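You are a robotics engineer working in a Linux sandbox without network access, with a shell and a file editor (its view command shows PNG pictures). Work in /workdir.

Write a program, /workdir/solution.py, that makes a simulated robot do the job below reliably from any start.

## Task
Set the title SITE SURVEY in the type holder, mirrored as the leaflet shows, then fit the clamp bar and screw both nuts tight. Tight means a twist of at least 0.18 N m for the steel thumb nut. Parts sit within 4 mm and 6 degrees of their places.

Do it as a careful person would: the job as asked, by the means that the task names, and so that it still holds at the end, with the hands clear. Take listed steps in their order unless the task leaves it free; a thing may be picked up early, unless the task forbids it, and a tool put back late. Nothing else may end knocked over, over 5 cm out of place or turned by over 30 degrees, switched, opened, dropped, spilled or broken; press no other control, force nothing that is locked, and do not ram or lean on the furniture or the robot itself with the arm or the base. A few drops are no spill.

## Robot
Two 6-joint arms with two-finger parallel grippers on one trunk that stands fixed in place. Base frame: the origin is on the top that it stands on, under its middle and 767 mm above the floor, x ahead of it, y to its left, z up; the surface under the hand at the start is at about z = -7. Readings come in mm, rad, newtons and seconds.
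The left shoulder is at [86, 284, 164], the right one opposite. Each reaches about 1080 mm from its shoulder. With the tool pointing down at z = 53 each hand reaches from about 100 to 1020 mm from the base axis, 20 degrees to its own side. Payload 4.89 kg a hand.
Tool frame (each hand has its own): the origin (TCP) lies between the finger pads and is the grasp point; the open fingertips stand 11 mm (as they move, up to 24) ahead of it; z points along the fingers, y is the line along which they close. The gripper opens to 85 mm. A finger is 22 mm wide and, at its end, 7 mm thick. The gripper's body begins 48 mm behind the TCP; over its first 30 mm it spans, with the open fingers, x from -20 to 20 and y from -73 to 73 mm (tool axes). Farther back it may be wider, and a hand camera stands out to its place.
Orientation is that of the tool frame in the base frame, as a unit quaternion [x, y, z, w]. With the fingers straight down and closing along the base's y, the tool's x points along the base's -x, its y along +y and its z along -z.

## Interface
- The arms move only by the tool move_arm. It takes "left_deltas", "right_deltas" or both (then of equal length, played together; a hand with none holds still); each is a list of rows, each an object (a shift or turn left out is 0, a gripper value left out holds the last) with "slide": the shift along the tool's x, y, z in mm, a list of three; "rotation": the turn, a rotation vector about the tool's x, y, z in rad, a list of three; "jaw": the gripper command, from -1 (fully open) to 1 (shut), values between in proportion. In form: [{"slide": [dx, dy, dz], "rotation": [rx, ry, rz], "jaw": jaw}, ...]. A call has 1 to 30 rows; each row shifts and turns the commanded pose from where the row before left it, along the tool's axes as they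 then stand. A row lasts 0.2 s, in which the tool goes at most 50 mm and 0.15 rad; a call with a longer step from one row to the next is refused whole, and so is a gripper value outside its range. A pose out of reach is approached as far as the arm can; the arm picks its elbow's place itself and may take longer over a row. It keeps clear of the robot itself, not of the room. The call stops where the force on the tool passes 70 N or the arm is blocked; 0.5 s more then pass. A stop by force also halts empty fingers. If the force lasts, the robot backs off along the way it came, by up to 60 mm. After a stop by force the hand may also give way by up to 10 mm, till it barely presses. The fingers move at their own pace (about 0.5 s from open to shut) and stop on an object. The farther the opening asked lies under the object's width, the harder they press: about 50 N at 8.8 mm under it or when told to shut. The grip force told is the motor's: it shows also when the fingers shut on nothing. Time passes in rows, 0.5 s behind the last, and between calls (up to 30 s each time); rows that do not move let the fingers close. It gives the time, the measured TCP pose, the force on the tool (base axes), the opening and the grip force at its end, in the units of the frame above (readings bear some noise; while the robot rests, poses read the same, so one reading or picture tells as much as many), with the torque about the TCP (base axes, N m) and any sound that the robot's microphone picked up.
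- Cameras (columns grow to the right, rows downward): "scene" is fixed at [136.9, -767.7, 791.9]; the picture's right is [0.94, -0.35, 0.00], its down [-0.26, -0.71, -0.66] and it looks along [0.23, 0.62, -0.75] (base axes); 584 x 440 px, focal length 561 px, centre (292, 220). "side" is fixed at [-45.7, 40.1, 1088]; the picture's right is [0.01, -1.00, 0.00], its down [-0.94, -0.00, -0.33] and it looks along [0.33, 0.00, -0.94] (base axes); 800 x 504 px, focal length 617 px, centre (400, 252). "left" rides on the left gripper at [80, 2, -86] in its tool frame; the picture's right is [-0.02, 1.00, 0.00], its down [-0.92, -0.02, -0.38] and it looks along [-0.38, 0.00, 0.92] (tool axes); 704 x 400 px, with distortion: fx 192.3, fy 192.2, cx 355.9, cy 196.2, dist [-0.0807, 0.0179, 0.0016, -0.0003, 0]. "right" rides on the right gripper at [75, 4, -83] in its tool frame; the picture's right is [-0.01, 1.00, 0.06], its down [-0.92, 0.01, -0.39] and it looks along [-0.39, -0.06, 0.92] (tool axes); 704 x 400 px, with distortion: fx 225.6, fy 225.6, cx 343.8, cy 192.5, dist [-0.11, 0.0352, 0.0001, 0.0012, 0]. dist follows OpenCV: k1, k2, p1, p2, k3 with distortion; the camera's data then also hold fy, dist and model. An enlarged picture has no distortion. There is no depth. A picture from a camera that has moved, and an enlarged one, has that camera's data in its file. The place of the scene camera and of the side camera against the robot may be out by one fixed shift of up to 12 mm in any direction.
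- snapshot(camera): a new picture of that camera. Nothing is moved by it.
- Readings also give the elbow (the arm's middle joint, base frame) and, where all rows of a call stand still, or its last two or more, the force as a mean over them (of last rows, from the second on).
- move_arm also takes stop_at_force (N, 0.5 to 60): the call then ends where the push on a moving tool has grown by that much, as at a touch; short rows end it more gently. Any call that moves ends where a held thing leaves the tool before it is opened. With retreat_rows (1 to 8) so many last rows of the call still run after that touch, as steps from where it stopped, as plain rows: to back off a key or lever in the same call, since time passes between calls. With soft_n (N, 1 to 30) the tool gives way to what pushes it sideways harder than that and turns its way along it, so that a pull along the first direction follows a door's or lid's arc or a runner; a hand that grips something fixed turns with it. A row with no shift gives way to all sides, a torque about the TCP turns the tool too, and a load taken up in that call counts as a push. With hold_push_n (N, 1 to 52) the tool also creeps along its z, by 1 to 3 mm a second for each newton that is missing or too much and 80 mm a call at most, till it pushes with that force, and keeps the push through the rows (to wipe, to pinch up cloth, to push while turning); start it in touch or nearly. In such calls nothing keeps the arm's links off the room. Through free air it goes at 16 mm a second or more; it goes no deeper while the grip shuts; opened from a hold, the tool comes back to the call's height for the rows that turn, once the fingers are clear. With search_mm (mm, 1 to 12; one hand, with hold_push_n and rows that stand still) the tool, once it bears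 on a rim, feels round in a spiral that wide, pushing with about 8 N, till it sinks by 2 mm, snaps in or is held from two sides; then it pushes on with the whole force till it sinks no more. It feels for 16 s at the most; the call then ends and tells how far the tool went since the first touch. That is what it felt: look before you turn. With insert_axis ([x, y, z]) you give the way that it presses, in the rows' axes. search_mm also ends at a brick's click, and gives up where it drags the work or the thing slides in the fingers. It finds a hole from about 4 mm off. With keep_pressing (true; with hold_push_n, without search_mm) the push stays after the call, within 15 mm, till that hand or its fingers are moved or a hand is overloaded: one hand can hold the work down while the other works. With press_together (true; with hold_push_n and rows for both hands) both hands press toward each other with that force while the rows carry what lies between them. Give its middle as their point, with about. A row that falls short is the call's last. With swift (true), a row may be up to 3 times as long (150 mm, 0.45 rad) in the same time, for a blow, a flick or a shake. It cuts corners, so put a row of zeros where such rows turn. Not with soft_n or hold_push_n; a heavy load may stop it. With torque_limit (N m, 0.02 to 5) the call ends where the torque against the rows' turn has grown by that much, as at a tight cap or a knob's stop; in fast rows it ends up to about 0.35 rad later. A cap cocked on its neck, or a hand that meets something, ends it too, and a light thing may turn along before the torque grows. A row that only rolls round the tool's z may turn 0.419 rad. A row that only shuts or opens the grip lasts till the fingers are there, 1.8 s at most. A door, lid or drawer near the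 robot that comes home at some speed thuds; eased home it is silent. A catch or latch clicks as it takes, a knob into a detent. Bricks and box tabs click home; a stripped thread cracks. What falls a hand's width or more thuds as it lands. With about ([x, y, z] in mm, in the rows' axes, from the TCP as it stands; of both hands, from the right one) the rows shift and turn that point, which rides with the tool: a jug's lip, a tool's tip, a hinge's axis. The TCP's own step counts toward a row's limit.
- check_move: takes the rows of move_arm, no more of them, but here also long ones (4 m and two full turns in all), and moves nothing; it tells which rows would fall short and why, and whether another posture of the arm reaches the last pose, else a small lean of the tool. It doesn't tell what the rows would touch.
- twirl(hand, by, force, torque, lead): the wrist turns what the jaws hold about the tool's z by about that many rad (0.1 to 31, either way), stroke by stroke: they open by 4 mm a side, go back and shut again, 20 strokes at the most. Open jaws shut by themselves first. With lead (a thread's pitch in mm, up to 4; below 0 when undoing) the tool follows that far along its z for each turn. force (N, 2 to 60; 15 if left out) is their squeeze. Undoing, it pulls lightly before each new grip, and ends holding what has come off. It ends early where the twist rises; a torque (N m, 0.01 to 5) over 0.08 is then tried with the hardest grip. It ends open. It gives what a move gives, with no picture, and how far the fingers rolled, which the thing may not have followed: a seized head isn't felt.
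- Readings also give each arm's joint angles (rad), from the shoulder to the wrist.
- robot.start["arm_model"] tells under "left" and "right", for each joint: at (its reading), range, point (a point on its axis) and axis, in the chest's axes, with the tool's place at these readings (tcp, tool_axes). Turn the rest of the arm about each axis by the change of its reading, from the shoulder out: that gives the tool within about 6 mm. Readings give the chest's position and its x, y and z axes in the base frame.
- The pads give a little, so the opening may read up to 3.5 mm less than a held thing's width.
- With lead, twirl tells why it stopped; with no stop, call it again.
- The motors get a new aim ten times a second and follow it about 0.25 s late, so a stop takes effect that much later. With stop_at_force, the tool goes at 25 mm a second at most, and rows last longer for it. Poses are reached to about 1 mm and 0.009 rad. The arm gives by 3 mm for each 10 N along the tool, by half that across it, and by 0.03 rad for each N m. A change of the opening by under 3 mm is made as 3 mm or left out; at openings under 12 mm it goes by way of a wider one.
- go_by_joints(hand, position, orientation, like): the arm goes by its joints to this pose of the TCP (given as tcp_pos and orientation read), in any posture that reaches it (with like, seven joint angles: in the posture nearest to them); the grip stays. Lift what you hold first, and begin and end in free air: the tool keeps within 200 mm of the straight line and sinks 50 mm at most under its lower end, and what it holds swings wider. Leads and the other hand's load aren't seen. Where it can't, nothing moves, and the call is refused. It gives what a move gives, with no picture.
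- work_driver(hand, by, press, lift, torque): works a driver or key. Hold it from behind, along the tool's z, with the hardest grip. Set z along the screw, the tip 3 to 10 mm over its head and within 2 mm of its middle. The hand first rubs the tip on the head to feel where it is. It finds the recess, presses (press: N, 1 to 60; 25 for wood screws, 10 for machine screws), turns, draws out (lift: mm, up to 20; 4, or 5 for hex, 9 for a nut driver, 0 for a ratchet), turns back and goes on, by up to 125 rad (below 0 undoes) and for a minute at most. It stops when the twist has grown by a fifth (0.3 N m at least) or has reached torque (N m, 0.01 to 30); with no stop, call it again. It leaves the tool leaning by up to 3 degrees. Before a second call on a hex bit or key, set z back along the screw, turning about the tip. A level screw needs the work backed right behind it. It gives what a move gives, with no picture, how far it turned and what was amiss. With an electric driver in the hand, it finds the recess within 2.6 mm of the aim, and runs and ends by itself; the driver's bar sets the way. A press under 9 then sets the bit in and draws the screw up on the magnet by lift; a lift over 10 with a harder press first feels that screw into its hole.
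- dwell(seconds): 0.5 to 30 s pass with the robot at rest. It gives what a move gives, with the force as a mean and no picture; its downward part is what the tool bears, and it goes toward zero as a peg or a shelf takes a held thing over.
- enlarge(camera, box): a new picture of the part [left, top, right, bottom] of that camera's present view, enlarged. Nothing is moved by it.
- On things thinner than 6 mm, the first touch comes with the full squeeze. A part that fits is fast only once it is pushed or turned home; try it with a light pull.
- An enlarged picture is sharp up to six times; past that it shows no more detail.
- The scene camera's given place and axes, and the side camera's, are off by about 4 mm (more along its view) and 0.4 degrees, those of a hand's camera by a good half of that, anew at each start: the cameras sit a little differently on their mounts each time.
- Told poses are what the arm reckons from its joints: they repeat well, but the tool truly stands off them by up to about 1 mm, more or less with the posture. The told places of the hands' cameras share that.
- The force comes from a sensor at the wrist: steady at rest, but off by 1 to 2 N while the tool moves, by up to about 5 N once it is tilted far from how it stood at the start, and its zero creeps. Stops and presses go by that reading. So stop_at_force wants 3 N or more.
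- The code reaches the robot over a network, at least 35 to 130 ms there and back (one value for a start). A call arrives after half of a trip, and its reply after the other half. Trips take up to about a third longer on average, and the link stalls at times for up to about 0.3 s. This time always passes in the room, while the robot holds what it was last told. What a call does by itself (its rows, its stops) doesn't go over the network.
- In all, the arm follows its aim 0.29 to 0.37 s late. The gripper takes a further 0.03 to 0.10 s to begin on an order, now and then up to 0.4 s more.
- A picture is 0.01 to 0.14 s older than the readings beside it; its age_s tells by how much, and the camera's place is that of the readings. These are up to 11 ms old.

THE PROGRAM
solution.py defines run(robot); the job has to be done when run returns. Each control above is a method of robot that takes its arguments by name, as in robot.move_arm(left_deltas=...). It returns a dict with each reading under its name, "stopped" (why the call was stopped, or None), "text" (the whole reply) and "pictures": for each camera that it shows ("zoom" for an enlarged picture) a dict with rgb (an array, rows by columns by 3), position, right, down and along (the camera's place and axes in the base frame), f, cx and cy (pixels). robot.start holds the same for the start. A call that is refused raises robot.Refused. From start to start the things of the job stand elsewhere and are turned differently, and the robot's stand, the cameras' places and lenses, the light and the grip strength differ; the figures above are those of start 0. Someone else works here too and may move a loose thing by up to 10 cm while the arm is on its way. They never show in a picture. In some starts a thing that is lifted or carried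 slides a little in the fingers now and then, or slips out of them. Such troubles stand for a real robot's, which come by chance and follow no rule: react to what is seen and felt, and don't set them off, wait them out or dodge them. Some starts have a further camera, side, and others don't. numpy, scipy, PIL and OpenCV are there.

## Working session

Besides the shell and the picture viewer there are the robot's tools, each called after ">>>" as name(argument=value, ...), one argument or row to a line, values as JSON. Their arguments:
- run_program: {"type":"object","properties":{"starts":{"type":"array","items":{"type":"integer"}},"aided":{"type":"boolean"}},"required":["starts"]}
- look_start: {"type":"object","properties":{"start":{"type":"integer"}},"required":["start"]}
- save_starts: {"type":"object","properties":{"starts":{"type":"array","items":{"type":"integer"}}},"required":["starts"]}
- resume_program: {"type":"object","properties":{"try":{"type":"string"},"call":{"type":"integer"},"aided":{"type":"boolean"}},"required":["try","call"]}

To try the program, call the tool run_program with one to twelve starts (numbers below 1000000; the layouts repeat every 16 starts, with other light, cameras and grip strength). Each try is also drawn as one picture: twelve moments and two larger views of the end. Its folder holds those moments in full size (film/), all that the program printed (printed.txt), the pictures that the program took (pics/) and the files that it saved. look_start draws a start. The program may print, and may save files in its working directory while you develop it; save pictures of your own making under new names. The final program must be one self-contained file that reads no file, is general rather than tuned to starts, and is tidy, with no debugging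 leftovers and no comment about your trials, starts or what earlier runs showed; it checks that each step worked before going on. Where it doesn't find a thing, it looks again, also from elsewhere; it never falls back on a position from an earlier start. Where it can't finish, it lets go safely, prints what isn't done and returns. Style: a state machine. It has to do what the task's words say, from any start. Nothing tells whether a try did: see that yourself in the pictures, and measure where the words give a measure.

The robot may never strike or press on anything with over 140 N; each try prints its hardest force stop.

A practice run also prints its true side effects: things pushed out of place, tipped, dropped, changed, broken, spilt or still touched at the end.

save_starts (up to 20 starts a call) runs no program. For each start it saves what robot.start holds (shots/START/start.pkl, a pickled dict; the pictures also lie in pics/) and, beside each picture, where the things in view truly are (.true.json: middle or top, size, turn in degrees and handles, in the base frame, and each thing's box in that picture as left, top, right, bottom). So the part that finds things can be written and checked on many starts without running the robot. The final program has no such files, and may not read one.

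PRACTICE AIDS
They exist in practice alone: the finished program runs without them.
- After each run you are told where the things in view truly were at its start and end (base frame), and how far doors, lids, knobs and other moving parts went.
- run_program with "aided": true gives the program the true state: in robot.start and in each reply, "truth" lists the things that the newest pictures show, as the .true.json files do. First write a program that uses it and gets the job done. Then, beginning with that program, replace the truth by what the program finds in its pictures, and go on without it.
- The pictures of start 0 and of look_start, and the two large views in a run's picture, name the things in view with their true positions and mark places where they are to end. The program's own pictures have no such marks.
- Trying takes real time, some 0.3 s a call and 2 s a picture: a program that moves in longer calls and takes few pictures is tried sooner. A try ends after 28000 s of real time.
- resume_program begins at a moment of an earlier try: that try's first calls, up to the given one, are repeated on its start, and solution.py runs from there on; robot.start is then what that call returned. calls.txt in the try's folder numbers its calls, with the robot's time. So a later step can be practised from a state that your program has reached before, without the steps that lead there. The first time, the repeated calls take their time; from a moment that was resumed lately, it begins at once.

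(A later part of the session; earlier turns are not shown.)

```bash
cd /workdir/dev; cat s0_head.py s1_parts.py s2_vision.py
```

```text
"""Sets the title SITE SURVEY in the type holder, fits the clamp bar and tightens both nuts."""

import copy
import itertools
from collections import Counter
from contextlib import suppress
from dataclasses import dataclass, replace
from enum import Enum, auto
from functools import cached_property, lru_cache

import cv2
import numpy as np
from scipy.spatial import cKDTree
from scipy.spatial.distance import cdist
from scipy.spatial.transform import Rotation

# ---------------------------------------------------------------- geometry

X, Y, Z = np.eye(3)
DOWN = np.diag([-1.0, 1.0, -1.0])


def unit(v):
    return v / np.maximum(np.linalg.norm(v, axis=-1, keepdims=True), 1e-9)


def turn(axis, degrees):
    return cv2.Rodrigues(unit(axis) * np.radians(degrees))[0]


def rotvec(rot):
    return Rotation.from_matrix(rot).as_rotvec()


def from_rotvec(v):
    return Rotation.from_rotvec(v).as_matrix()


def degrees_between(a, b):
    """The angle between two directions, or between two rotations."""
    if a.ndim == 2:
        return np.degrees(np.linalg.norm(rotvec(a.T @ b)))
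    return np.degrees(np.arccos(np.clip(unit(a) @ unit(b), -1, 1)))


def heading(v):
    return np.degrees(np.arctan2(v[1], v[0]))


def across(v, axis):
    """The part of v that is square to the axis."""
    return v - np.multiply.outer(v @ axis, axis)


def swing(a, b):
    """The shortest rotation that takes direction a to direction b."""
    return turn(np.cross(a, b), degrees_between(a, b))


def grid(step, *spans):
    """All the points that lie whole steps from zero and within the spans."""
    axes = [np.arange(-int(span / step), int(span / step) + 1) * step for span in spans]
    return np.stack(np.meshgrid(*axes, indexing="ij"), -1).reshape(-1, len(spans))


class Pose:
    """A rigid motion: rot holds the axes as columns, pos is the origin."""

    def __init__(self, rot=np.eye(3), pos=(0, 0, 0)):
        self.rot = np.array(rot, float)
        self.pos = np.array(pos, float)

    def __matmul__(self, other):
        return Pose(self.rot @ other.rot, self(other.pos))

    def __call__(self, points):
        return np.asarray(points, float) @ self.rot.T + self.pos

    def inverse(self):
        return Pose(self.rot.T, -self.pos @ self.rot)

    def shifted(self, by):
        return Pose(self.rot, self.pos + by)

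    def backed(self, by):
        return self.shifted(-by * self.rot[:, 2])


class Prism:
    """A convex outline, counter-clockwise, drawn out along z; each side may be bevelled at the top."""

    def __init__(self, outline, bottom, top, bevels=0.0):
        outline = np.array(outline, float)
        along = np.roll(outline, -1, 0) - outline
        self.bevels = np.broadcast_to(bevels, len(outline))
        self.sides = unit(np.c_[along[:, 1], -along[:, 0], np.zeros(len(along))])
        walls, cut = (self.sides[:, :2] * outline).sum(1), self.bevels > 0
        self.normals = np.vstack([self.sides, Z, -Z, unit(self.sides + Z)[cut]])
        self.offsets = np.r_[walls, top, -bottom, (walls + top - self.bevels)[cut] / np.sqrt(2)]
        self.corners = np.vstack([at_height(outline, bottom), at_height(outline, top)])

    def shifted(self, by):
        low, top = np.split(self.corners + by, 2)
        return Prism(low[:, :2], low[0, 2], top[0, 2], self.bevels)

    def hides(self, points, eye, margin):
        """Which of the points the prism, grown by margin, hides from the eye."""
        room = self.offsets + margin - points @ self.normals.T
        rate = (eye - points) @ self.normals.T
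        reach = room / np.where(np.abs(rate) < 1e-9, 1e-9, rate)
        enter = np.where(rate < -1e-9, reach, 0).max(1)
        leave = np.where(rate >= -1e-9, reach, 1).min(1)
        return np.maximum(enter, 0) < leave

    def distance(self, points):
        return (points @ self.normals.T - self.offsets).max(1)

    def edges(self):
        """Each edge as its ends, the normals of its two faces and whether it is on a round wall."""
        sides, bevels = self.sides, self.bevels
        low, top = np.split(self.corners, 2)
        inner = [top[i] - np.linalg.pinv(sides[[i - 1, i]]) @ bevels[[i - 1, i]] for i in range(len(top))]
        for i in range(len(top)):
            side, drop = sides[i - 1], bevels[i - 1] * Z
            yield low[i - 1], low[i], side, -Z, False
            yield low[i], top[i] - np.maximum(drop, bevels[i] * Z), side, sides[i], side @ sides[i] > 0.85
            yield inner[i - 1], inner[i], side + np.sign(drop), Z, False
            if drop.any():
                yield top[i - 1] - drop, top[i] - drop, side, side + Z, False


def at_height(outline, z):
    return np.c_[outline, np.full(len(outline), z)]


def block(x0, x1, y0, y1, z0, z1, bevels=0.0):
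    """A box; its sides count from the one that faces -y."""
    (x0, x1), (y0, y1) = sorted((x0, x1)), sorted((y0, y1))
    return Prism([(x0, y0), (x1, y0), (x1, y1), (x0, y1)], z0, z1, bevels)


def circle(x, y, radius, count=32):
    angles = np.arange(count) * 2 * np.pi / count
    return np.c_[x + radius * np.cos(angles), y + radius * np.sin(angles)]


class Shape:
    """A body made of prisms, with points spread along the edges that a camera can see.

    marks are further level outlines on it, each as (outline, height, +1 if it faces up or -1).
    Without lengthwise, the edges that run along x are left out.
    """

    def __init__(self, prisms, spacing, marks=(), lengthwise=True):
        self.prisms, self.marks = prisms, marks
        self.corners = np.vstack([prism.corners for prism in prisms])
        self.middle = (self.corners.min(0) + self.corners.max(0)) / 2
        edges = [edge for prism in prisms for edge in prism.edges()]
        for outline, height, facing in marks:
            ring = at_height(outline, height)
            edges += [(ring[i - 1], ring[i], facing * Z, facing * Z, False) for i in range(len(ring))]
        rows = []
        for a, b, first, second, rounded in edges:
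            count = max(1, int(np.linalg.norm(b - a) / spacing + 0.37))
            for t in (np.arange(count) + 0.5) / count:
                rows.append(np.concatenate([a + t * (b - a), unit(b - a), first, second, [rounded]]))
        rows = np.array([row for row in rows if lengthwise or abs(row[3]) < 0.9])
        self.points, self.tangents, self.first, self.second = np.split(rows[:, :12], 4, 1)
        self.rounded = rows[:, 12] > 0

    def seen_from(self, eye):
        """The indices of the edge points that show from the eye."""
        first = ((eye - self.points) * self.first).sum(1) > 0
        second = ((eye - self.points) * self.second).sum(1) > 0
        seen = np.flatnonzero(np.where(self.rounded, first ^ second, first | second))
        for prism in self.prisms:
            seen = seen[~prism.hides(self.points[seen], eye, -0.05)]
        return seen


@dataclass(eq=False)
class Body:
    """A shape at a place and at a size, with how well it fits the views in which it was found."""

    name: str
    shape: Shape
    pose: Pose
    scale: float = 1.0
    score: float = 0.0
    views: tuple = ()

    def world(self, points):
        return self.pose(np.asarray(points, float) * self.scale)

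    def local(self, points):
        return self.pose.inverse()(points) / self.scale

    def at(self, pose):
        return replace(self, pose=pose)

    def turned(self, rot):
        """The body turned about its middle, by a rotation in its own axes."""
        middle = self.shape.middle * self.scale
        return self.at(self.pose @ Pose(rot, middle - rot @ middle))

    def hides(self, points, eye, margin):
        points, eye = self.local(points), self.local(eye)
        return np.any([prism.hides(points, eye, margin) for prism in self.shape.prisms], 0)

    def distance(self, points):
        points = self.local(np.atleast_2d(points))
        return self.scale * np.min([prism.distance(points) for prism in self.shape.prisms], 0)

    @property
    def middle(self):
        return self.world(self.shape.middle)

    @property
    def up(self):
        """The vertical in the body's own axes."""
        return self.pose.rot[2]

    @property
    def corners(self):
        return self.world(self.shape.corners)

    @property
    def points(self):
        return self.world(self.shape.points)


# ---------------------------------------------------------------- the gripper

PAD_HALF_WIDTH, PAD_LENGTH, PAD_THICKNESS = 11.0, 37.3, 6.6


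def tip_ahead(gap):
    """How far the fingertips stand ahead of the TCP; the fingers swing on parallel links."""
    return np.sqrt(57.17 ** 2 - (gap / 2 - 5.44) ** 2) - 32.85


@lru_cache(None)
def gripper_shape(gap):
    tip, half = tip_ahead(gap), gap / 2
    prisms = [block(-20, 20, -73, 73, -78, -46), block(-38, 38, -62, 62, -110, -72),
              block(-54, -28, -16, 16, -120, -84), block(-42, 42, -42, 42, -240, -102)]
    for s in (-1, 1):
        pad = s * half, s * (half + PAD_THICKNESS), tip - PAD_LENGTH
        prisms += [block(-PAD_HALF_WIDTH, PAD_HALF_WIDTH, *pad, tip - 2.5), block(-8.5, 8.5, *pad, tip),
                   block(-8, 8, s * half, s * (half + 13.5), tip - PAD_LENGTH, tip - 5),
                   block(-14, 14, s * (half + 1), s * (half + 36), -48, tip - 35),
                   block(-19, 19, s * (half + 1), s * min(half + 50, 73), -48, tip - 52)]
    return Shape(prisms, 20.0)


CAMERA_HOUSING = Shape([block(-13, 13, -13, 13, -27, -2), block(-13, 13, 13, 58, -27, -12)], 20.0)


def pads_body(tool, gap):
    """The two finger pads in detail, as a mark for the hand's camera."""
    tip, half, radius, rubber = tip_ahead(gap), gap / 2, 4.9, 1.55
    arc = circle(PAD_HALF_WIDTH - radius, tip - radius, radius, 20)[:6]
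    back = [(-PAD_HALF_WIDTH, tip - PAD_LENGTH), (PAD_HALF_WIDTH, tip - PAD_LENGTH)]
    outline = np.vstack([back, arc, arc[::-1] * (-1, 1)])
    layers = [sorted((s * (half + a), s * (half + b)))
              for s in (-1, 1) for a, b in ((0, rubber), (rubber, PAD_THICKNESS))]
    return Body("pads", Shape([Prism(outline, *layer) for layer in layers], 1.5), tool @ Pose(turn(X, 90)))


# ---------------------------------------------------------------- the parts, at their nominal size

FLOOR, LEDGE, FENCE_TOP, STUD_TOP = 11.0, 14.2, 21.3, 28.5
FENCE_Y, STOP_X = 18.5, 81.2
STUDS = np.array([[112.0, -15.0, STUD_TOP], [-112.0, -15.0, STUD_TOP]])
HOLDER = Shape([block(-127.3, 127.3, -31.5, 31.6, 0, FLOOR),
                block(-126.9, 126.9, -31.5, -3.05, FLOOR, LEDGE, (0, 0, 1, 0)),
                block(-90, 90, FENCE_Y, 31.6, FLOOR, FENCE_TOP, (1, 0, 0, 0)),
                *(block(s * 81.3, s * 89.8, -2.7, FENCE_Y, FLOOR, 20.5) for s in (-1, 1)),
                *(Prism(circle(x, y, 3.03, 16), LEDGE, top, 1.0) for x, y, top in STUDS)], 2.5)
HOLDER_ENDS = Shape(HOLDER.prisms, 2.5, lengthwise=False)
HOLDER_STUDS = Shape(HOLDER.prisms[-2:], 0.8)

BAR_HALF_WIDTH, BAR_THICKNESS, KNOB_RADIUS, KNOB_TOP = 11.45, 8.0, 6.5, 19.3
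BAR_OUTLINE = np.vstack([circle(x * 121, y * (BAR_HALF_WIDTH - 3), 3, 12)[np.arange(3 * i, 3 * i + 4) % 12]
                         for i, (x, y) in enumerate(((1, 1), (-1, 1), (-1, -1), (1, -1)))])
BAR = Shape([Prism(BAR_OUTLINE, 0, BAR_THICKNESS), Prism(circle(0, 0, KNOB_RADIUS, 24), BAR_THICKNESS, KNOB_TOP, 0.8)],
            3.0, [(circle(x, 0, 3.3, 24), BAR_THICKNESS, 1) for x in STUDS[:, 0]])

NUT_RADIUS, NUT_HEIGHT = 11.8, 11.0
NUT = Shape([Prism(circle(0, 0, NUT_RADIUS), 0, NUT_HEIGHT)], 2.0, [(circle(0, 0, 3.18, 32), NUT_HEIGHT, 1)])

TITLE = "SITE SURVEY"
WIDTHS = {"E": 14, "I": 10, "L": 12, "N": 21, "O": 21, "R": 16, "S": 13, "T": 15, "U": 17, "V": 18, "Y": 19, " ": 11}
DEPTH, SHOULDER, FACE, SPACE_HEIGHT = 21.0, 21.85, 23.3, 20.0

# The letters' outlines as they read; each corner is two digits across and two digits up.
GLYPHS = {
    "E": "0199 9299 9376 9173 8673 8289 4791 4089 4155 6654 6856 7065 7865 7735 7235 7036 6746 4045 4108 8509 "
         "9126 9927 9700 0000 0005 1207 1413 1491 0193",
    "I": "9899 9793 7391 7210 7907 9806 9900 9600 0000 0005 2608 2691 0093 0099",
    "L": "0199 5599 5493 3990 3910 4108 8309 8712 9129 9930 9912 9500 0000 0005 1307 1409 1490 1192 0095",
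    "N": "9999 6899 6893 7891 7838 3499 0099 0093 1391 1308 0006 0000 3300 3306 2208 2278 7900 8700 8791 9993",
    "O": "8489 9082 9572 9951 9838 9526 9119 8511 7605 6601 4000 2305 1511 0819 0136 0057 0165 0575 1588 3196 "
         "4999 6897 7595 / 5691 4791 3788 2878 2565 2444 2724 3314 4308 5508 6311 7018 7431 7558 7274 7080 "
         "6586",
    "R": "0099 5899 6995 7690 8279 8364 7852 6643 8908 9905 9900 7000 4342 3441 3408 4406 4600 0000 0005 1208 "
         "1191 0093 / 5389 3390 3450 5151 5653 6058 6267 6177 5886",
    "S": "8996 8873 7974 7586 5491 3891 2987 2583 2477 2871 3567 7656 9148 9740 9932 9721 9414 8105 5900 3000 "
         "0104 0030 0931 1416 1714 3807 5107 6610 7316 7523 7429 6735 2247 0856 0361 0072 0180 0788 1995 3699 "
         "6299",
    "T": "9999 9971 9272 9090 6391 6290 6208 7706 7800 7700 2200 2206 3507 3809 3890 3491 1090 0771 0071 0099",
    "U": "0099 4699 4594 3491 3431 3622 3917 4513 5410 6412 7115 7621 7929 7990 6793 6699 9999 9994 8890 8828 "
         "8416 7506 6703 5700 3900 2705 1713 1128 1189 1091 0193",
    "V": "9999 9993 9091 5400 4700 4404 0990 0194 0099 4099 4094 3292 3290 5731 8190 7394 7299",
    "Y": "9999 9993 8991 6239 6208 7605 7700 2500 2505 4008 3938 1191 0193 0099 4999 4893 3791 5851 7891 7792 "
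         "6893 6799",
}


def glyph(letter, width, height):
    """The letter's outlines at this size, about its middle; a width below zero mirrors it."""
    return [(np.array([divmod(int(corner), 100) for corner in ring.split()]) / 99 - 0.5) * (width, height)
            for ring in GLYPHS[letter].split("/")]


def face_glyph(letter):
    return glyph(letter, 2.25 - WIDTHS[letter], 15.55)


def piece_size(letter):
    return np.array([WIDTHS[letter], DEPTH, SPACE_HEIGHT if letter == " " else SHOULDER])


@lru_cache(None)
def piece_shape(letter):
    """A type piece: x across the letter, y toward its head, z from the foot up to the face."""
    width, depth, height = piece_size(letter) - (0.12, 0, 0)
    marks = [(ring, FACE, 1) for ring in face_glyph(letter)] if letter in GLYPHS else []
    return Shape([block(-width / 2, width / 2, -depth / 2, depth / 2, 0, height, 0.3)], 1.2, marks)


def shape_of(name):
    return {"bar": BAR, "nut": NUT}.get(name) or piece_shape(name)


def words_for(name):
    return {"bar": "clamp bar", "nut": "thumb nut", " ": "space"}.get(name, f"letter {name}")


# What goes where on the holder, in the order of the work. Mirrored, the title runs from +x to -x.
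SEATS = [(letter, np.array([STOP_X - end + WIDTHS[letter] / 2, FENCE_Y - DEPTH / 2, FLOOR]))
         for letter, end in zip(TITLE, np.cumsum([WIDTHS[letter] for letter in TITLE]))]
SEATS += [("bar", np.r_[STUDS.mean(0)[:2], LEDGE])]
SEATS += [("nut", np.r_[stud[:2], LEDGE + BAR_THICKNESS]) for stud in STUDS]


@lru_cache(None)
def holder_with_row(count):
    """The holder with the first pieces of the title in it."""
    prisms, marks = list(HOLDER.prisms), []
    for letter, place in SEATS[:count]:
        prisms += [prism.shifted(place) for prism in piece_shape(letter).prisms]
        marks += [(ring + place[:2], z + place[2], facing) for ring, z, facing in piece_shape(letter).marks]
    return Shape(prisms, 2.5, marks)

# ---------------------------------------------------------------- pictures and edge fitting


def camera_pose(picture):
    axes = np.c_[picture["right"], picture["down"], picture["along"]]
    return Pose(from_rotvec(rotvec(axes)), picture["position"])


class View:
    """An enlarged picture of a hand's camera, with the hand that stands in it."""

    def __init__(self, picture, tool, mount, gap):
        self.rgb, self.f = picture["rgb"], picture["f"]
        self.centre = np.array([picture["cx"], picture["cy"]]) - 0.5
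        self.tool, self.pose = tool, tool @ mount
        self.eye = self.pose.pos
        self.screens = [Body("hand", gripper_shape(round(gap) + 2 * (gap < 30)), tool)]

    def reduced(self, point, pixels_per_mm):
        """The same view with no more than this resolution at the point."""
        factor = min(1.0, pixels_per_mm / self.pixels_per_mm(point))
        view = copy.copy(self)
        for cached in ("smooth", "grain", "structure"):
            view.__dict__.pop(cached, None)
        view.rgb = cv2.resize(self.rgb, None, fx=factor, fy=factor, interpolation=cv2.INTER_AREA)
        view.f, view.centre = self.f * factor, (self.centre + 0.5) * factor - 0.5
        return view

    @cached_property
    def smooth(self):
        return cv2.GaussianBlur(np.sqrt(self.rgb.astype(np.float32) + 10), (0, 0), 0.9)

    @cached_property
    def grain(self):
        """The step in colour that an edge has to exceed."""
        steps = np.linalg.norm(self.smooth[::3, 2:] - self.smooth[::3, :-2], axis=2)
        return max(0.12, 2.5 * float(np.median(steps)))

    @cached_property
    def structure(self):
        """The products xx, xy and yy of the colour gradient at each pixel."""
        dx, dy = (cv2.Sobel(self.smooth, cv2.CV_32F, *order, scale=0.25) for order in ((1, 0), (0, 1)))
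        return cv2.GaussianBlur(np.dstack([(dx * dx).sum(2), (dx * dy).sum(2), (dy * dy).sum(2)]), (0, 0), 1)

    def project(self, points):
        local = (points - self.eye) @ self.pose.rot
        return self.centre + self.f * local[..., :2] / np.maximum(local[..., 2:], 1)

    def rays(self, pixels):
        return unit(at_height((np.atleast_2d(pixels) - self.centre) / self.f, 1.0) @ self.pose.rot.T)

    def on_level(self, pixels, z):
        rays = self.rays(pixels)
        return self.eye + rays * (z - self.eye[2]) / np.minimum(rays[:, 2:], -0.05)

    def pixels_per_mm(self, point):
        return self.f / max((point - self.eye) @ self.pose.rot[:, 2], 30)

    def shows(self, points, others=()):
        pixels = self.project(points)
        shown = np.all((pixels > 3) & (pixels < np.array(self.rgb.shape[1::-1]) - 4), 1)
        for body in (*self.screens, *others):
            shown[shown] = ~body.hides(points[shown], self.eye, 0.7)
        return shown

    def edge_support(self, pixels, directions):
        """From 0 to 1, how clearly an edge that runs this way in space shows at each pixel."""
        local = directions @ self.pose.rot
        u, v = (self.f * local[..., i] - (pixels[..., i] - self.centre[i]) * local[..., 2] for i in (0, 1))
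        xx, xy, yy = cv2.split(sample(self.structure, pixels))
        along = (u * u * xx + 2 * u * v * xy + v * v * yy) / (u * u + v * v + 1e-6)
        return np.maximum(xx + yy - 6 * along, 0) / (xx + yy + (1.5 * self.grain) ** 2)


def sample(image, pixels):
    """The image's values at a two-dimensional array of pixels."""
    pixels = pixels.astype(np.float32)
    return cv2.remap(image, pixels[..., 0], pixels[..., 1], cv2.INTER_LINEAR, borderMode=cv2.BORDER_REPLICATE)


def showing(view, body, others):
    """The body's edge points that show in the view, and their directions."""
    seen = body.shape.seen_from(body.local(view.eye))
    points = body.world(body.shape.points[seen])
    shown = view.shows(points, others)
    return points[shown], body.shape.tangents[seen[shown]] @ body.pose.rot.T


def seek(guesses, views, step, spans, others=()):
    """Shifts each guess over a grid in its own axes; returns the one that the edges support best."""
    views = [view.reduced(guesses[0].pose.pos, 2.5 / step) for view in views]
    results = []
    for body in guesses:
        shifts = grid(step, *spans) @ body.pose.rot.T
        total, count = np.zeros(len(shifts)), 0
        for view in views:
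            points, directions = showing(view, body, others)
            if len(points):
                pick = np.linspace(0, len(points) - 1, min(len(points), 150)).astype(int)
                pixels = view.project(points[pick] + shifts[:, None])
                total += view.edge_support(pixels, directions[pick]).mean(1) * len(points)
                count += len(points)
        results.append(body.at(body.pose.shifted(shifts[total.argmax()])))
        results[-1].score = total.max() / max(count, 20)
    return best_of(results)


def search(body, views, step, spans, angles, others=()):
    """Seeks the body within the spans (mm) along its own axes and the angles (degrees) about them."""
    squares = np.square(body.shape.corners - body.shape.middle)
    steps = 1.3 * step / np.sqrt((squares.sum(1, keepdims=True) - squares).max(0))
    turns = from_rotvec(grid(1, *(np.radians(angles) / steps + 0.5)) * steps)
    return seek([body.turned(rot) for rot in turns], views, step, spans, others)


def ranked(bodies):
    return sorted(bodies, key=lambda body: -body.score)


def best_of(bodies):
    return ranked(bodies)[0]


def match_edges(view, body, reach, others):
    """Seeks the body's edges within reach (mm) of where they should show.

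    Returns the edge points that were found, the normals of the planes through the eye and the
    found edges, and how many points should show.
    """
    points, directions = showing(view, body, others)
    if not len(points):
        return points, points, 0
    pixels = view.project(points)
    along = unit(view.project(points + 0.1 * directions) - pixels)
    sideways = np.c_[-along[:, 1], along[:, 0]]
    span = reach * view.pixels_per_mm(points.mean(0)) + 1
    offsets = np.arange(-int(span) - 2, int(span) + 3)
    lines = pixels[:, None] + offsets[None, :, None] * sideways[:, None]
    profile = np.mean([sample(view.smooth, lines + k * along[:, None]) for k in (-2, 0, 2)], 0)
    step = np.linalg.norm(profile[:, 2:] - profile[:, :-2], axis=2)
    left, peak, right, offsets = step[:, :-2], step[:, 1:-1], step[:, 2:], offsets[2:-2]
    merit = ((peak >= left) & (peak > right) & (peak > view.grain)) * np.sqrt(peak)
    merit = merit * np.exp(-(offsets / span) ** 2)
    found = np.flatnonzero(merit.max(1) > 0)
    best = found, merit.argmax(1)[found]
    bend = np.minimum(left[best] - 2 * peak[best] + right[best], -1e-6)
    shift = offsets[best[1]] + 0.5 * (left[best] - right[best]) / bend
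    edge = pixels[found] + shift[:, None] * sideways[found]
    return points[found], unit(np.cross(view.rays(edge), view.rays(edge + along[found]))), len(points)


def fit(body, views, reaches, slack, others=()):
    """Moves the body onto the edges in the views, in rounds of shrinking reach.

    slack is how far it may be out: along and about its own axes (mm, degrees) and in size.
    The score of the result is the share of its edge points that lie on an edge.
    """
    stiffness = 1 / np.square(np.r_[slack[:3], np.radians(slack[3:6]), slack[6]] + 1e-7)
    moved = np.zeros(7)
    body = body.at(body.pose)
    for reach in reaches:
        rows, misses, expected = [], [], 0
        for view in views:
            points, normals, count = match_edges(view, body, reach, others)
            local, normal = body.local(points), normals @ body.pose.rot
            rows.append(np.c_[normal, body.scale * np.cross(local, normal), (local * normal).sum(1)])
            misses.append((normals * (points - view.eye)).sum(1))
            expected += count
        rows, misses, change = np.vstack(rows), np.concatenate(misses), np.zeros(7)
        for _ in range(4):
            weighted = rows.T * 4 / (1 + ((misses + rows @ change) / (0.4 * reach)) ** 2)
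            change = -np.linalg.solve(weighted @ rows + np.diag(stiffness), weighted @ misses + stiffness * moved)
        moved += change
        body.pose = body.pose @ Pose(from_rotvec(change[3:6]), change[:3])
        body.scale += change[6]
        body.score = np.count_nonzero(np.abs(misses + rows @ change) < reach) / max(expected, 20)
    return body


FINE = (0.8, 0.6, 0.4, 0.35)


def locate(body, views, spans, angles, others=(), growth=0.0):
    """Finds the body within the spans and angles, from coarse to fine."""
    spans, angles = np.array(spans, float), np.array(angles, float)
    slack = (*np.minimum(spans, 3), *np.minimum(angles, 5), growth)
    coarse = search(body, views, np.clip(spans.max() / 5, 1.0, 2.0), spans, angles, others)
    starts = [coarse, fit(coarse, views, (2.0, 1.5, 1.0), slack, others)]
    starts = [seek([start], views, 0.6, np.minimum(spans, 1.9), others) for start in starts]
    return best_of([fit(start, views, FINE, slack, others) for start in starts])


def refit(body, views, slack, others=()):
    """The body within the slack (mm along and degrees about its axes) of where it was expected."""
    return fit(seek([body], views, 0.5, slack[:3], others), views, FINE, (*slack, 0), others)


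def track(body, views, slack, spans, angles, others=()):
    """The body about where it was expected, unless it fits clearly better farther off."""
    near = refit(body, views, slack, others)
    if near.score > 0.9:
        return near
    far = locate(body, views, spans, angles, others)
    return far if far.score > near.score + 0.06 else near


def rated(body, views, others=()):
    """The body with the views, scored in each of them singly: the hand stands a little off in each."""
    counts = [len(showing(view, body, others)[0]) + 1 for view in views]
    scores = [fit(body, [view], FINE, (0.7, 0.7, 0.7, 0.3, 0.3, 0.3, 0), others).score for view in views]
    return replace(body, score=np.average(scores, weights=counts), views=tuple(views))


def levelled(body):
    """The body set square, if it all but stands on one of its faces."""
    face = np.round(body.up)
    return body.turned(swing(face, body.up)) if degrees_between(face, body.up) < 3 else body


def true_mount(views, gap):
    """Where the camera truly sits on the tool, judged by the finger pads in its views."""
    for view in views:
        view.screens = []
    told = pads_body(views[0].tool, gap)
    starts = [seek([told], views, 0.7, (4.5, 5.5, 4.5)), told]
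    seen = best_of([fit(start, views, (1.0, 0.7, 0.5, 0.3, 0.3), (5, 5, 5, 0.3, 0.3, 0.3, 0)) for start in starts])
    return views[0].tool.inverse() @ told.pose @ seen.pose.inverse() @ views[0].pose, seen.score
```

```bash
cd /workdir/dev; cat s2b_pieces.py s2c_survey.py
```

```text
# ---------------------------------------------------------------- telling the type pieces


@lru_cache(None)
def box_turns():
    """A grid of all the ways that a box can stand, the level ones first."""
    leans = grid(4.0, 44, 44)
    leans = leans[np.argsort(np.linalg.norm(leans, axis=1))][:400]
    leans = from_rotvec(np.radians(at_height(leans, 0)))
    return (leans[:, None] @ np.array([turn(Z, yaw) for yaw in range(0, 90, 2)])).reshape(-1, 3, 3)


def likely_turns(views, middle, count=4):
    """The sets of box axes that explain most of the straight edges near the middle."""
    turns, detector = box_turns().astype(np.float32), cv2.createLineSegmentDetector()
    votes = np.zeros(len(turns))
    for view, channel in itertools.product(views, (0, 2)):
        lines = detector.detect(np.clip(view.smooth[..., channel] * 19 - 55, 0, 255).astype(np.uint8))[0]
        if lines is None:
            continue
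        a, b = lines[:, 0, :2], lines[:, 0, 2:]
        lengths = np.linalg.norm(b - a, axis=1) / view.pixels_per_mm(middle)
        away = np.linalg.norm((a + b) / 2 - view.project(middle), axis=1) / view.pixels_per_mm(middle)
        near = (lengths > 4) & (lengths < 30) & (away < 24)
        if near.any():
            normals = unit(np.cross(view.rays(a[near]), view.rays(b[near]))).astype(np.float32)
            breadth = np.sqrt(1.001 - (unit(middle - view.eye) @ turns) ** 2).astype(np.float32)
            misfit = (np.abs(normals @ turns) / breadth[:, None]).min(2)
            votes += np.exp(-(misfit / 0.04) ** 2) @ lengths[near]
    votes[:45] *= 1.1
    chosen = []
    for _ in range(count):
        chosen.append(box_turns()[votes.argmax()])
        votes[np.abs(chosen[-1].T @ turns).max(2).min(1) > np.cos(np.radians(9))] = -1
    return chosen


def likely_boxes(views, middle, rot, scale, others):
    """For a box with these axes, the best place for each size of piece: (support, size, pose)."""
    half = 27
    side = 2 * half + 1
    frame = Pose(rot, middle)
    voxels = frame(grid(1.0, half, half, half) * scale)
    free = np.ones((side, side, side), np.float32)
    for other in others:
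        free.flat[other.distance(voxels) < 0.5] = 0
    sums, counts = {}, {}
    for view in views:
        pixels, eye = view.project(voxels.reshape(-1, side, 3)), frame.inverse()(view.eye)
        for axis in range(3):
            running = (view.edge_support(pixels, rot[:, axis]).reshape(free.shape) * free).cumsum(axis, np.float32)
            a, b = (axis + 1) % 3, (axis + 2) % 3
            for i, j in itertools.product((0, 1), repeat=2):
                if eye[a] * (2 * i - 1) > 12 or eye[b] * (2 * j - 1) > 12:
                    sums[axis, i, j] = sums.get((axis, i, j), 0) + running
                    counts[axis, i, j] = counts.get((axis, i, j), 0) + 1
    boxes = []
    for narrow, width in itertools.product(range(3), range(10, 22)):
        size = np.full(3, 21)
        size[narrow] = width
        total, length = 0, 0
        for (axis, i, j), running in sums.items():
            for end, sign in ((0, -1), (1, 1)):
                corner = np.roll([end, i, j], axis) * size
                total = total + sign * running[tuple(slice(c, c + side - s) for c, s in zip(corner, size))]
            length += counts[axis, i, j] * size[axis]
        corner = np.array(np.unravel_index(total.argmax(), total.shape))
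        boxes.append((total.max() / length, size, Pose(rot, frame((corner + size / 2 - half) * scale))))
    return boxes


QUARTER_TURNS = Rotation.create_group("O").as_matrix()


@lru_cache(None)
def markings(letter):
    """The bright letter on the face and the small dark ones on two sides.

    Each is given as an image, the points of a somewhat larger patch around it, and its normal.
    """
    if letter == " ":
        return []
    small = glyph(letter, 0.34 * (WIDTHS[letter] - 2.25), 5.3)
    places = [(face_glyph(letter), 0.3, 1, Pose(pos=FACE * Z))]
    places += [(small, 0.12, -1, Pose(turn(Z, yaw)) @ Pose(turn(X, 90), (0, -DEPTH / 2, 15.6))) for yaw in (0, 180)]
    result = []
    for rings, pitch, sign, pose in places:
        half = ((rings[0].max(0) + 0.9) / pitch).astype(int)
        image = np.zeros(2 * half[::-1] + 1, np.uint8)
        cv2.fillPoly(image, [np.int32((ring / pitch + half) * 16) for ring in rings], 255, cv2.LINE_AA, 4)
        x, y = np.meshgrid(*(np.arange(-n, n + 1) * pitch for n in half + int(1.5 / pitch)))
        patch = pose(np.dstack([x, y, 0 * x]))
        result.append((sign * cv2.GaussianBlur(np.float32(image), (0, 0), 0.8), patch, pose.rot[:, 2]))
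    return result


def likeness(piece, views):
    """Above zero where the views show the piece's markings, below zero where they lack them."""
    total = 0.0
    for (image, patch, normal), view in itertools.product(markings(piece.name), views):
        facing = unit(piece.local(view.eye) - patch[0, 0]) @ normal
        if facing > 0.2:
            seen = sample(view.smooth, view.project(piece.world(patch))).sum(2)
            _, match, _, (x, y) = cv2.minMaxLoc(cv2.matchTemplate(seen, image, cv2.TM_CCOEFF_NORMED))
            contrast = seen[y:y + image.shape[0], x:x + image.shape[1]].std()
            total += facing * (match * min(1.0, contrast) - 0.5)
    return total / len(views)


def yellowness(piece):
    """How strongly the piece shows the colour of brass in its views; grey is zero."""
    points = piece.world(piece.shape.middle + grid(2, 4, 6, 6))
    colours = np.log(np.vstack([sample(view.rgb, view.project(points[None]))[0] for view in piece.views]) + 12.0)
    return np.median(colours @ (0.5, 0.5, -1))


def identify(views, middle, scale, others):
    """The type piece that best explains the views of this place, the others aside."""
    coarse = [view.reduced(middle, 3.5) for view in views]
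    turns = likely_turns([view.reduced(middle, 6) for view in views], middle)
    _, size, box = max((found for rot in turns for found in likely_boxes(coarse, middle, rot, scale, others)),
                       key=lambda found: found[0])
    guesses = [Body(letter, piece_shape(letter), box @ Pose(rot, -scale * rot @ piece_shape(letter).middle), scale)
               for letter, rot in itertools.product(WIDTHS, QUARTER_TURNS)
               if np.abs(np.abs(rot) @ piece_size(letter) - size).max() < 2.5]
    letters = sorted((piece for piece in guesses if piece.name != " "), key=lambda piece: -likeness(piece, views))
    spaces = [piece for piece in guesses if piece.name == " " and piece.up[2] > -0.3]
    pieces = [fit(seek([piece], views, 0.6, (1.3, 1.3, 1.9), others), views, (1.0, 0.7, 0.5, 0.4),
                  (3, 3, 3, 4, 4, 4, 0 if piece.name in TITLE else 0.1), others) for piece in letters[:4] + spaces]
    return rated(levelled(max(pieces, key=lambda piece: piece.score + 2 * likeness(piece, views))), views, others)

# ---------------------------------------------------------------- the survey from above

SHEET_WIDTH = 400
CELL = 2.0
CELLS = np.dstack(np.meshgrid(np.arange(0, 800, CELL), np.arange(-720, 720, CELL), indexing="ij"))


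def cell_of(points):
    """The column and row of the maps at which the points lie."""
    return ((points[..., :2] - CELLS[0, 0]) / CELL)[..., ::-1]


def off_middle(point):
    """How far the point lies outside the middle of the desk, where the work is laid out."""
    return max(0.0, point[0] - 575, abs(point[1]) - 495)


def blur(image, mm):
    return cv2.GaussianBlur(image, (0, 0), mm / CELL)


def small_blobs(image):
    """By how much each pixel stands out in a patch that is short in every direction."""
    ground = np.full_like(image, -np.inf)
    for end in np.round(circle(0, 0, 17, 16)[:8]).astype(int):
        line = cv2.line(np.zeros((35, 35), np.uint8), (17 - end).tolist(), (17 + end).tolist(), 1)
        ground = np.maximum(ground, cv2.morphologyEx(image, cv2.MORPH_OPEN, line | line[::-1, ::-1]))
    return image - ground


def peaks(image, count, apart):
    """The cells with the highest values, so many mm apart."""
    image, found = image.copy(), []
    for _ in range(count):
        found.append(np.unravel_index(image.argmax(), image.shape))
        cv2.circle(image, [int(i) for i in found[-1][::-1]], int(apart / CELL), -1e9, -1)
    return found


class Survey:
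    """Maps of the desk, made from views from high above it.

    brass tells where a small thing is yellower and darker than its surroundings; edges holds
    their strength and twice their heading as a complex number.
    """

    def __init__(self, views, level):
        self.views, self.level = views, level
        self.weight, self.brass, self.clutter = np.zeros((3, *CELLS.shape[:2]))
        self.edges = np.zeros(CELLS.shape[:2], complex)
        self.open = np.uint8((CELLS[..., 0] < 660) & (np.abs(CELLS[..., 1]) < 600))
        for view in views:
            self.add(view)
        for layer in (self.brass, self.clutter, self.edges):
            layer /= self.weight + 0.05

    def add(self, view):
        rows, columns = view.rgb.shape[:2]
        corners = view.on_level([(0, 0), (columns, 0), (0, rows), (columns, rows)], self.level)
        corners = np.maximum((corners[:, :2] - CELLS[0, 0]) / CELL, 0).astype(int)
        window = tuple(map(slice, corners.min(0), corners.max(0)))
        shape = CELLS[window].shape[:2]
        points = at_height(CELLS[window].reshape(-1, 2), self.level)
        shown = view.shows(points).reshape(shape)
        points = points.reshape(*shape, 3)
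        view = view.reduced(points.mean((0, 1)), 1.5 / CELL)
        colour = np.log(sample(view.rgb, view.project(points)).astype(np.float32) + 12)
        inside = cv2.distanceTransform(np.pad(shown, 1).astype(np.uint8), cv2.DIST_L2, 3)[1:-1, 1:-1]
        weight = np.clip((inside - 2) / 8, 0, 1) * np.exp(-((points[..., 1] - view.eye[1]) / 110) ** 2)

        yellow = small_blobs(colour[..., :2].mean(2) - colour[..., 2])
        dark = small_blobs(-colour[..., 2])
        slope = cv2.Sobel(colour, -1, 0, 1, scale=0.25) + 1j * cv2.Sobel(colour, -1, 1, 0, scale=0.25)
        energy = (np.abs(slope) ** 2).sum(2)
        self.weight[window] += weight
        self.brass[window] += weight * np.clip(1.5 * (yellow + dark) - 0.5, 0, 1)
        self.clutter[window] += weight * energy / (energy + 0.1)
        self.edges[window] -= weight * (slope ** 2).sum(2) / (energy + 0.03)

    def rule_out(self, points, radius):
        """Takes the desk within the radius of the points out of all further searches."""
        for cell in np.unique(np.round(cell_of(points)).astype(int), axis=0):
            cv2.circle(self.open, cell.tolist(), int(radius / CELL), 0, -1)

    def views_of(self, points):
        """The views that look down on the points most steeply."""
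        views = [view for view in self.views if view.shows(points).mean() > 0.25]
        return sorted(views, key=lambda view: abs(view.eye[1] - points[:, 1].mean()))[:4]

    def brass_spots(self, least):
        """Stand-ins for type pieces at their likely places, the likeliest first."""
        strength, shape = blur(self.brass * self.open, 6), piece_shape(" ")
        return [Body("unknown", shape, Pose(pos=np.r_[CELLS[cell], self.level] - shape.middle), score=strength[cell])
                for cell in peaks(strength, 24, 22) if strength[cell] > least]

    def has_brass(self, spot):
        """Whether the spot is still worth a look."""
        return sample(blur(self.brass * self.open, 6), cell_of(spot[None, None]))[0, 0] > 0.11

    def matches(self, body, yaws, count):
        """The body at the level poses where its outline from above matches the edges best."""
        shape, seen = body.shape, body.shape.seen_from(np.array([1.0, 1.0, 1e4]))
        spectrum = np.fft.fft2(blur(self.edges.real, 1.5) + 1j * blur(self.edges.imag, 1.5))
        best, best_yaw = np.zeros((2, *spectrum.shape))
        for yaw in yaws:
            points, tangents = (v[seen] @ turn(Z, yaw).T[:, :2] for v in (shape.points, shape.tangents))
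            pattern = np.zeros_like(spectrum)
            pattern[tuple(np.round(points * body.scale / CELL).astype(int).T)] = (tangents @ (1, 1j)) ** 2
            score = np.fft.ifft2(spectrum * np.fft.fft2(pattern).conj()).real / np.abs(pattern).sum()
            best_yaw[score > best], best = yaw, np.maximum(best, score)
        return [body.at(Pose(turn(Z, best_yaw[cell]), np.r_[CELLS[cell], body.pose.pos[2]]))
                for cell in peaks(best * self.open, count, 18)]

    def standing_behind(self):
        """Spots on the things whose picture stretches to the back of the desk, as that of a tall thing does."""
        labels = cv2.connectedComponents(np.uint8(blur(self.clutter, 16) > 0.25))[1][::6, ::6]
        spots = CELLS[::6, ::6]
        stretched = (labels > 0) & np.isin(labels, labels[spots[..., 0] > 700])
        return spots[stretched & (np.abs(spots[..., 0] - 635) < 85)]

    @cached_property
    def clutter_near(self):
        unseen = np.float32(self.weight < 0.2)
        return cv2.dilate(blur(np.float32(self.clutter), 3) + unseen, np.ones((21, 21)))

    def untidiness(self, points):
        """From 0 to 1, how much there is on the desk around each of a two-dimensional array of points."""
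        return sample(self.clutter_near, cell_of(points))


def stereo_points(first, second, level):
    """The corners in the first view, placed in space by finding them again in the second."""
    grey, other = (view.smooth.sum(2) for view in (first, second))
    corners = cv2.goodFeaturesToTrack(grey, 400, 0.003, 5)
    if corners is None:
        return np.zeros((0, 3))
    depths = (first.eye[2] - level + 25) / np.linspace(1, 2.4, 220)
    rays = first.rays(corners[:, 0])
    points = first.eye - (rays / rays[:, 2:])[:, None] * depths[:, None]
    pixels = second.project(points).astype(np.float32)
    patches = [np.array([sample(image, at + offset) for offset in np.float32(grid(1.5, 4.5, 4.5))])
               for image, at in ((grey, corners), (other, pixels))]
    a, b = (patch - patch.mean(0) for patch in patches)
    likeness = (a * b).mean(0) / np.sqrt((a.var(0) + 0.1) * (b.var(0) + 0.1))
    best = likeness.argmax(1)
    rival = np.where(np.abs(np.arange(len(depths)) - best[:, None]) > 6, likeness, 0).max(1)
    lowest_shown = second.shows(points[:, 0])
    sure = lowest_shown & (likeness.max(1) > np.maximum(0.8, rival + 0.08))
    return points[sure, best[sure]]


def dense(points, radius, count):
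    """The points that have so many others near them."""
    return points[cKDTree(points).query_ball_point(points, radius, return_length=True) > count]


def upright_sheet(points, level):
    """A grid of points over a standing sheet, if many of the points lie on one."""
    best = np.zeros(len(points), bool)
    for a, b, c in np.random.default_rng(0).choice(points, (300, 3)) if len(points) else ():
        normal = unit(np.cross(b - a, c - a))
        on_it = np.abs((points - a) @ normal) < 4
        if 0.1 < abs(normal[2]) < 0.75 and on_it.sum() > best.sum():
            best = on_it
    if best.sum() < 30:
        return points[:0]
    middle = points[best].mean(0)
    normal = np.linalg.svd(points[best] - middle, full_matrices=False)[2][2]
    along = unit(np.cross(normal, Z))
    along *= np.sign(along[0])
    up = np.cross(along, normal)
    spread = (points[best] - middle) @ along
    far_end = max(spread.max(), spread.min() + SHEET_WIDTH)
    return np.array([middle + along * a + up * (z - middle[2]) / up[2]
                     for a in np.arange(spread.min() - 18, far_end + 24, 12)
                     for z in np.arange(level - 15, level + 300, 12)])


def tall_things(survey):
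    """Points on whatever stands higher than the parts, or may do so, and under them down to the desk."""
    views, level = survey.views, survey.level
    points = np.vstack([stereo_points(a, b, level) for a, b in zip(views, views[2:])
                        if np.linalg.norm(a.eye - b.eye) < 120])
    points = dense(points[points[:, 2] > level + 38], 30, 5)
    sheet = upright_sheet(points, level)
    points = dense(points[cKDTree(sheet).query(points)[0] > 12], 30, 20)
    tops = np.vstack([points, at_height(survey.standing_behind(), level + 130)])
    columns = [(x, y, z) for x, y, top in tops for z in np.arange(level, top + 30, 12)]
    return np.vstack([sheet, np.unique(np.round(np.reshape(columns, (-1, 3)) / 12), axis=0) * 12])
```

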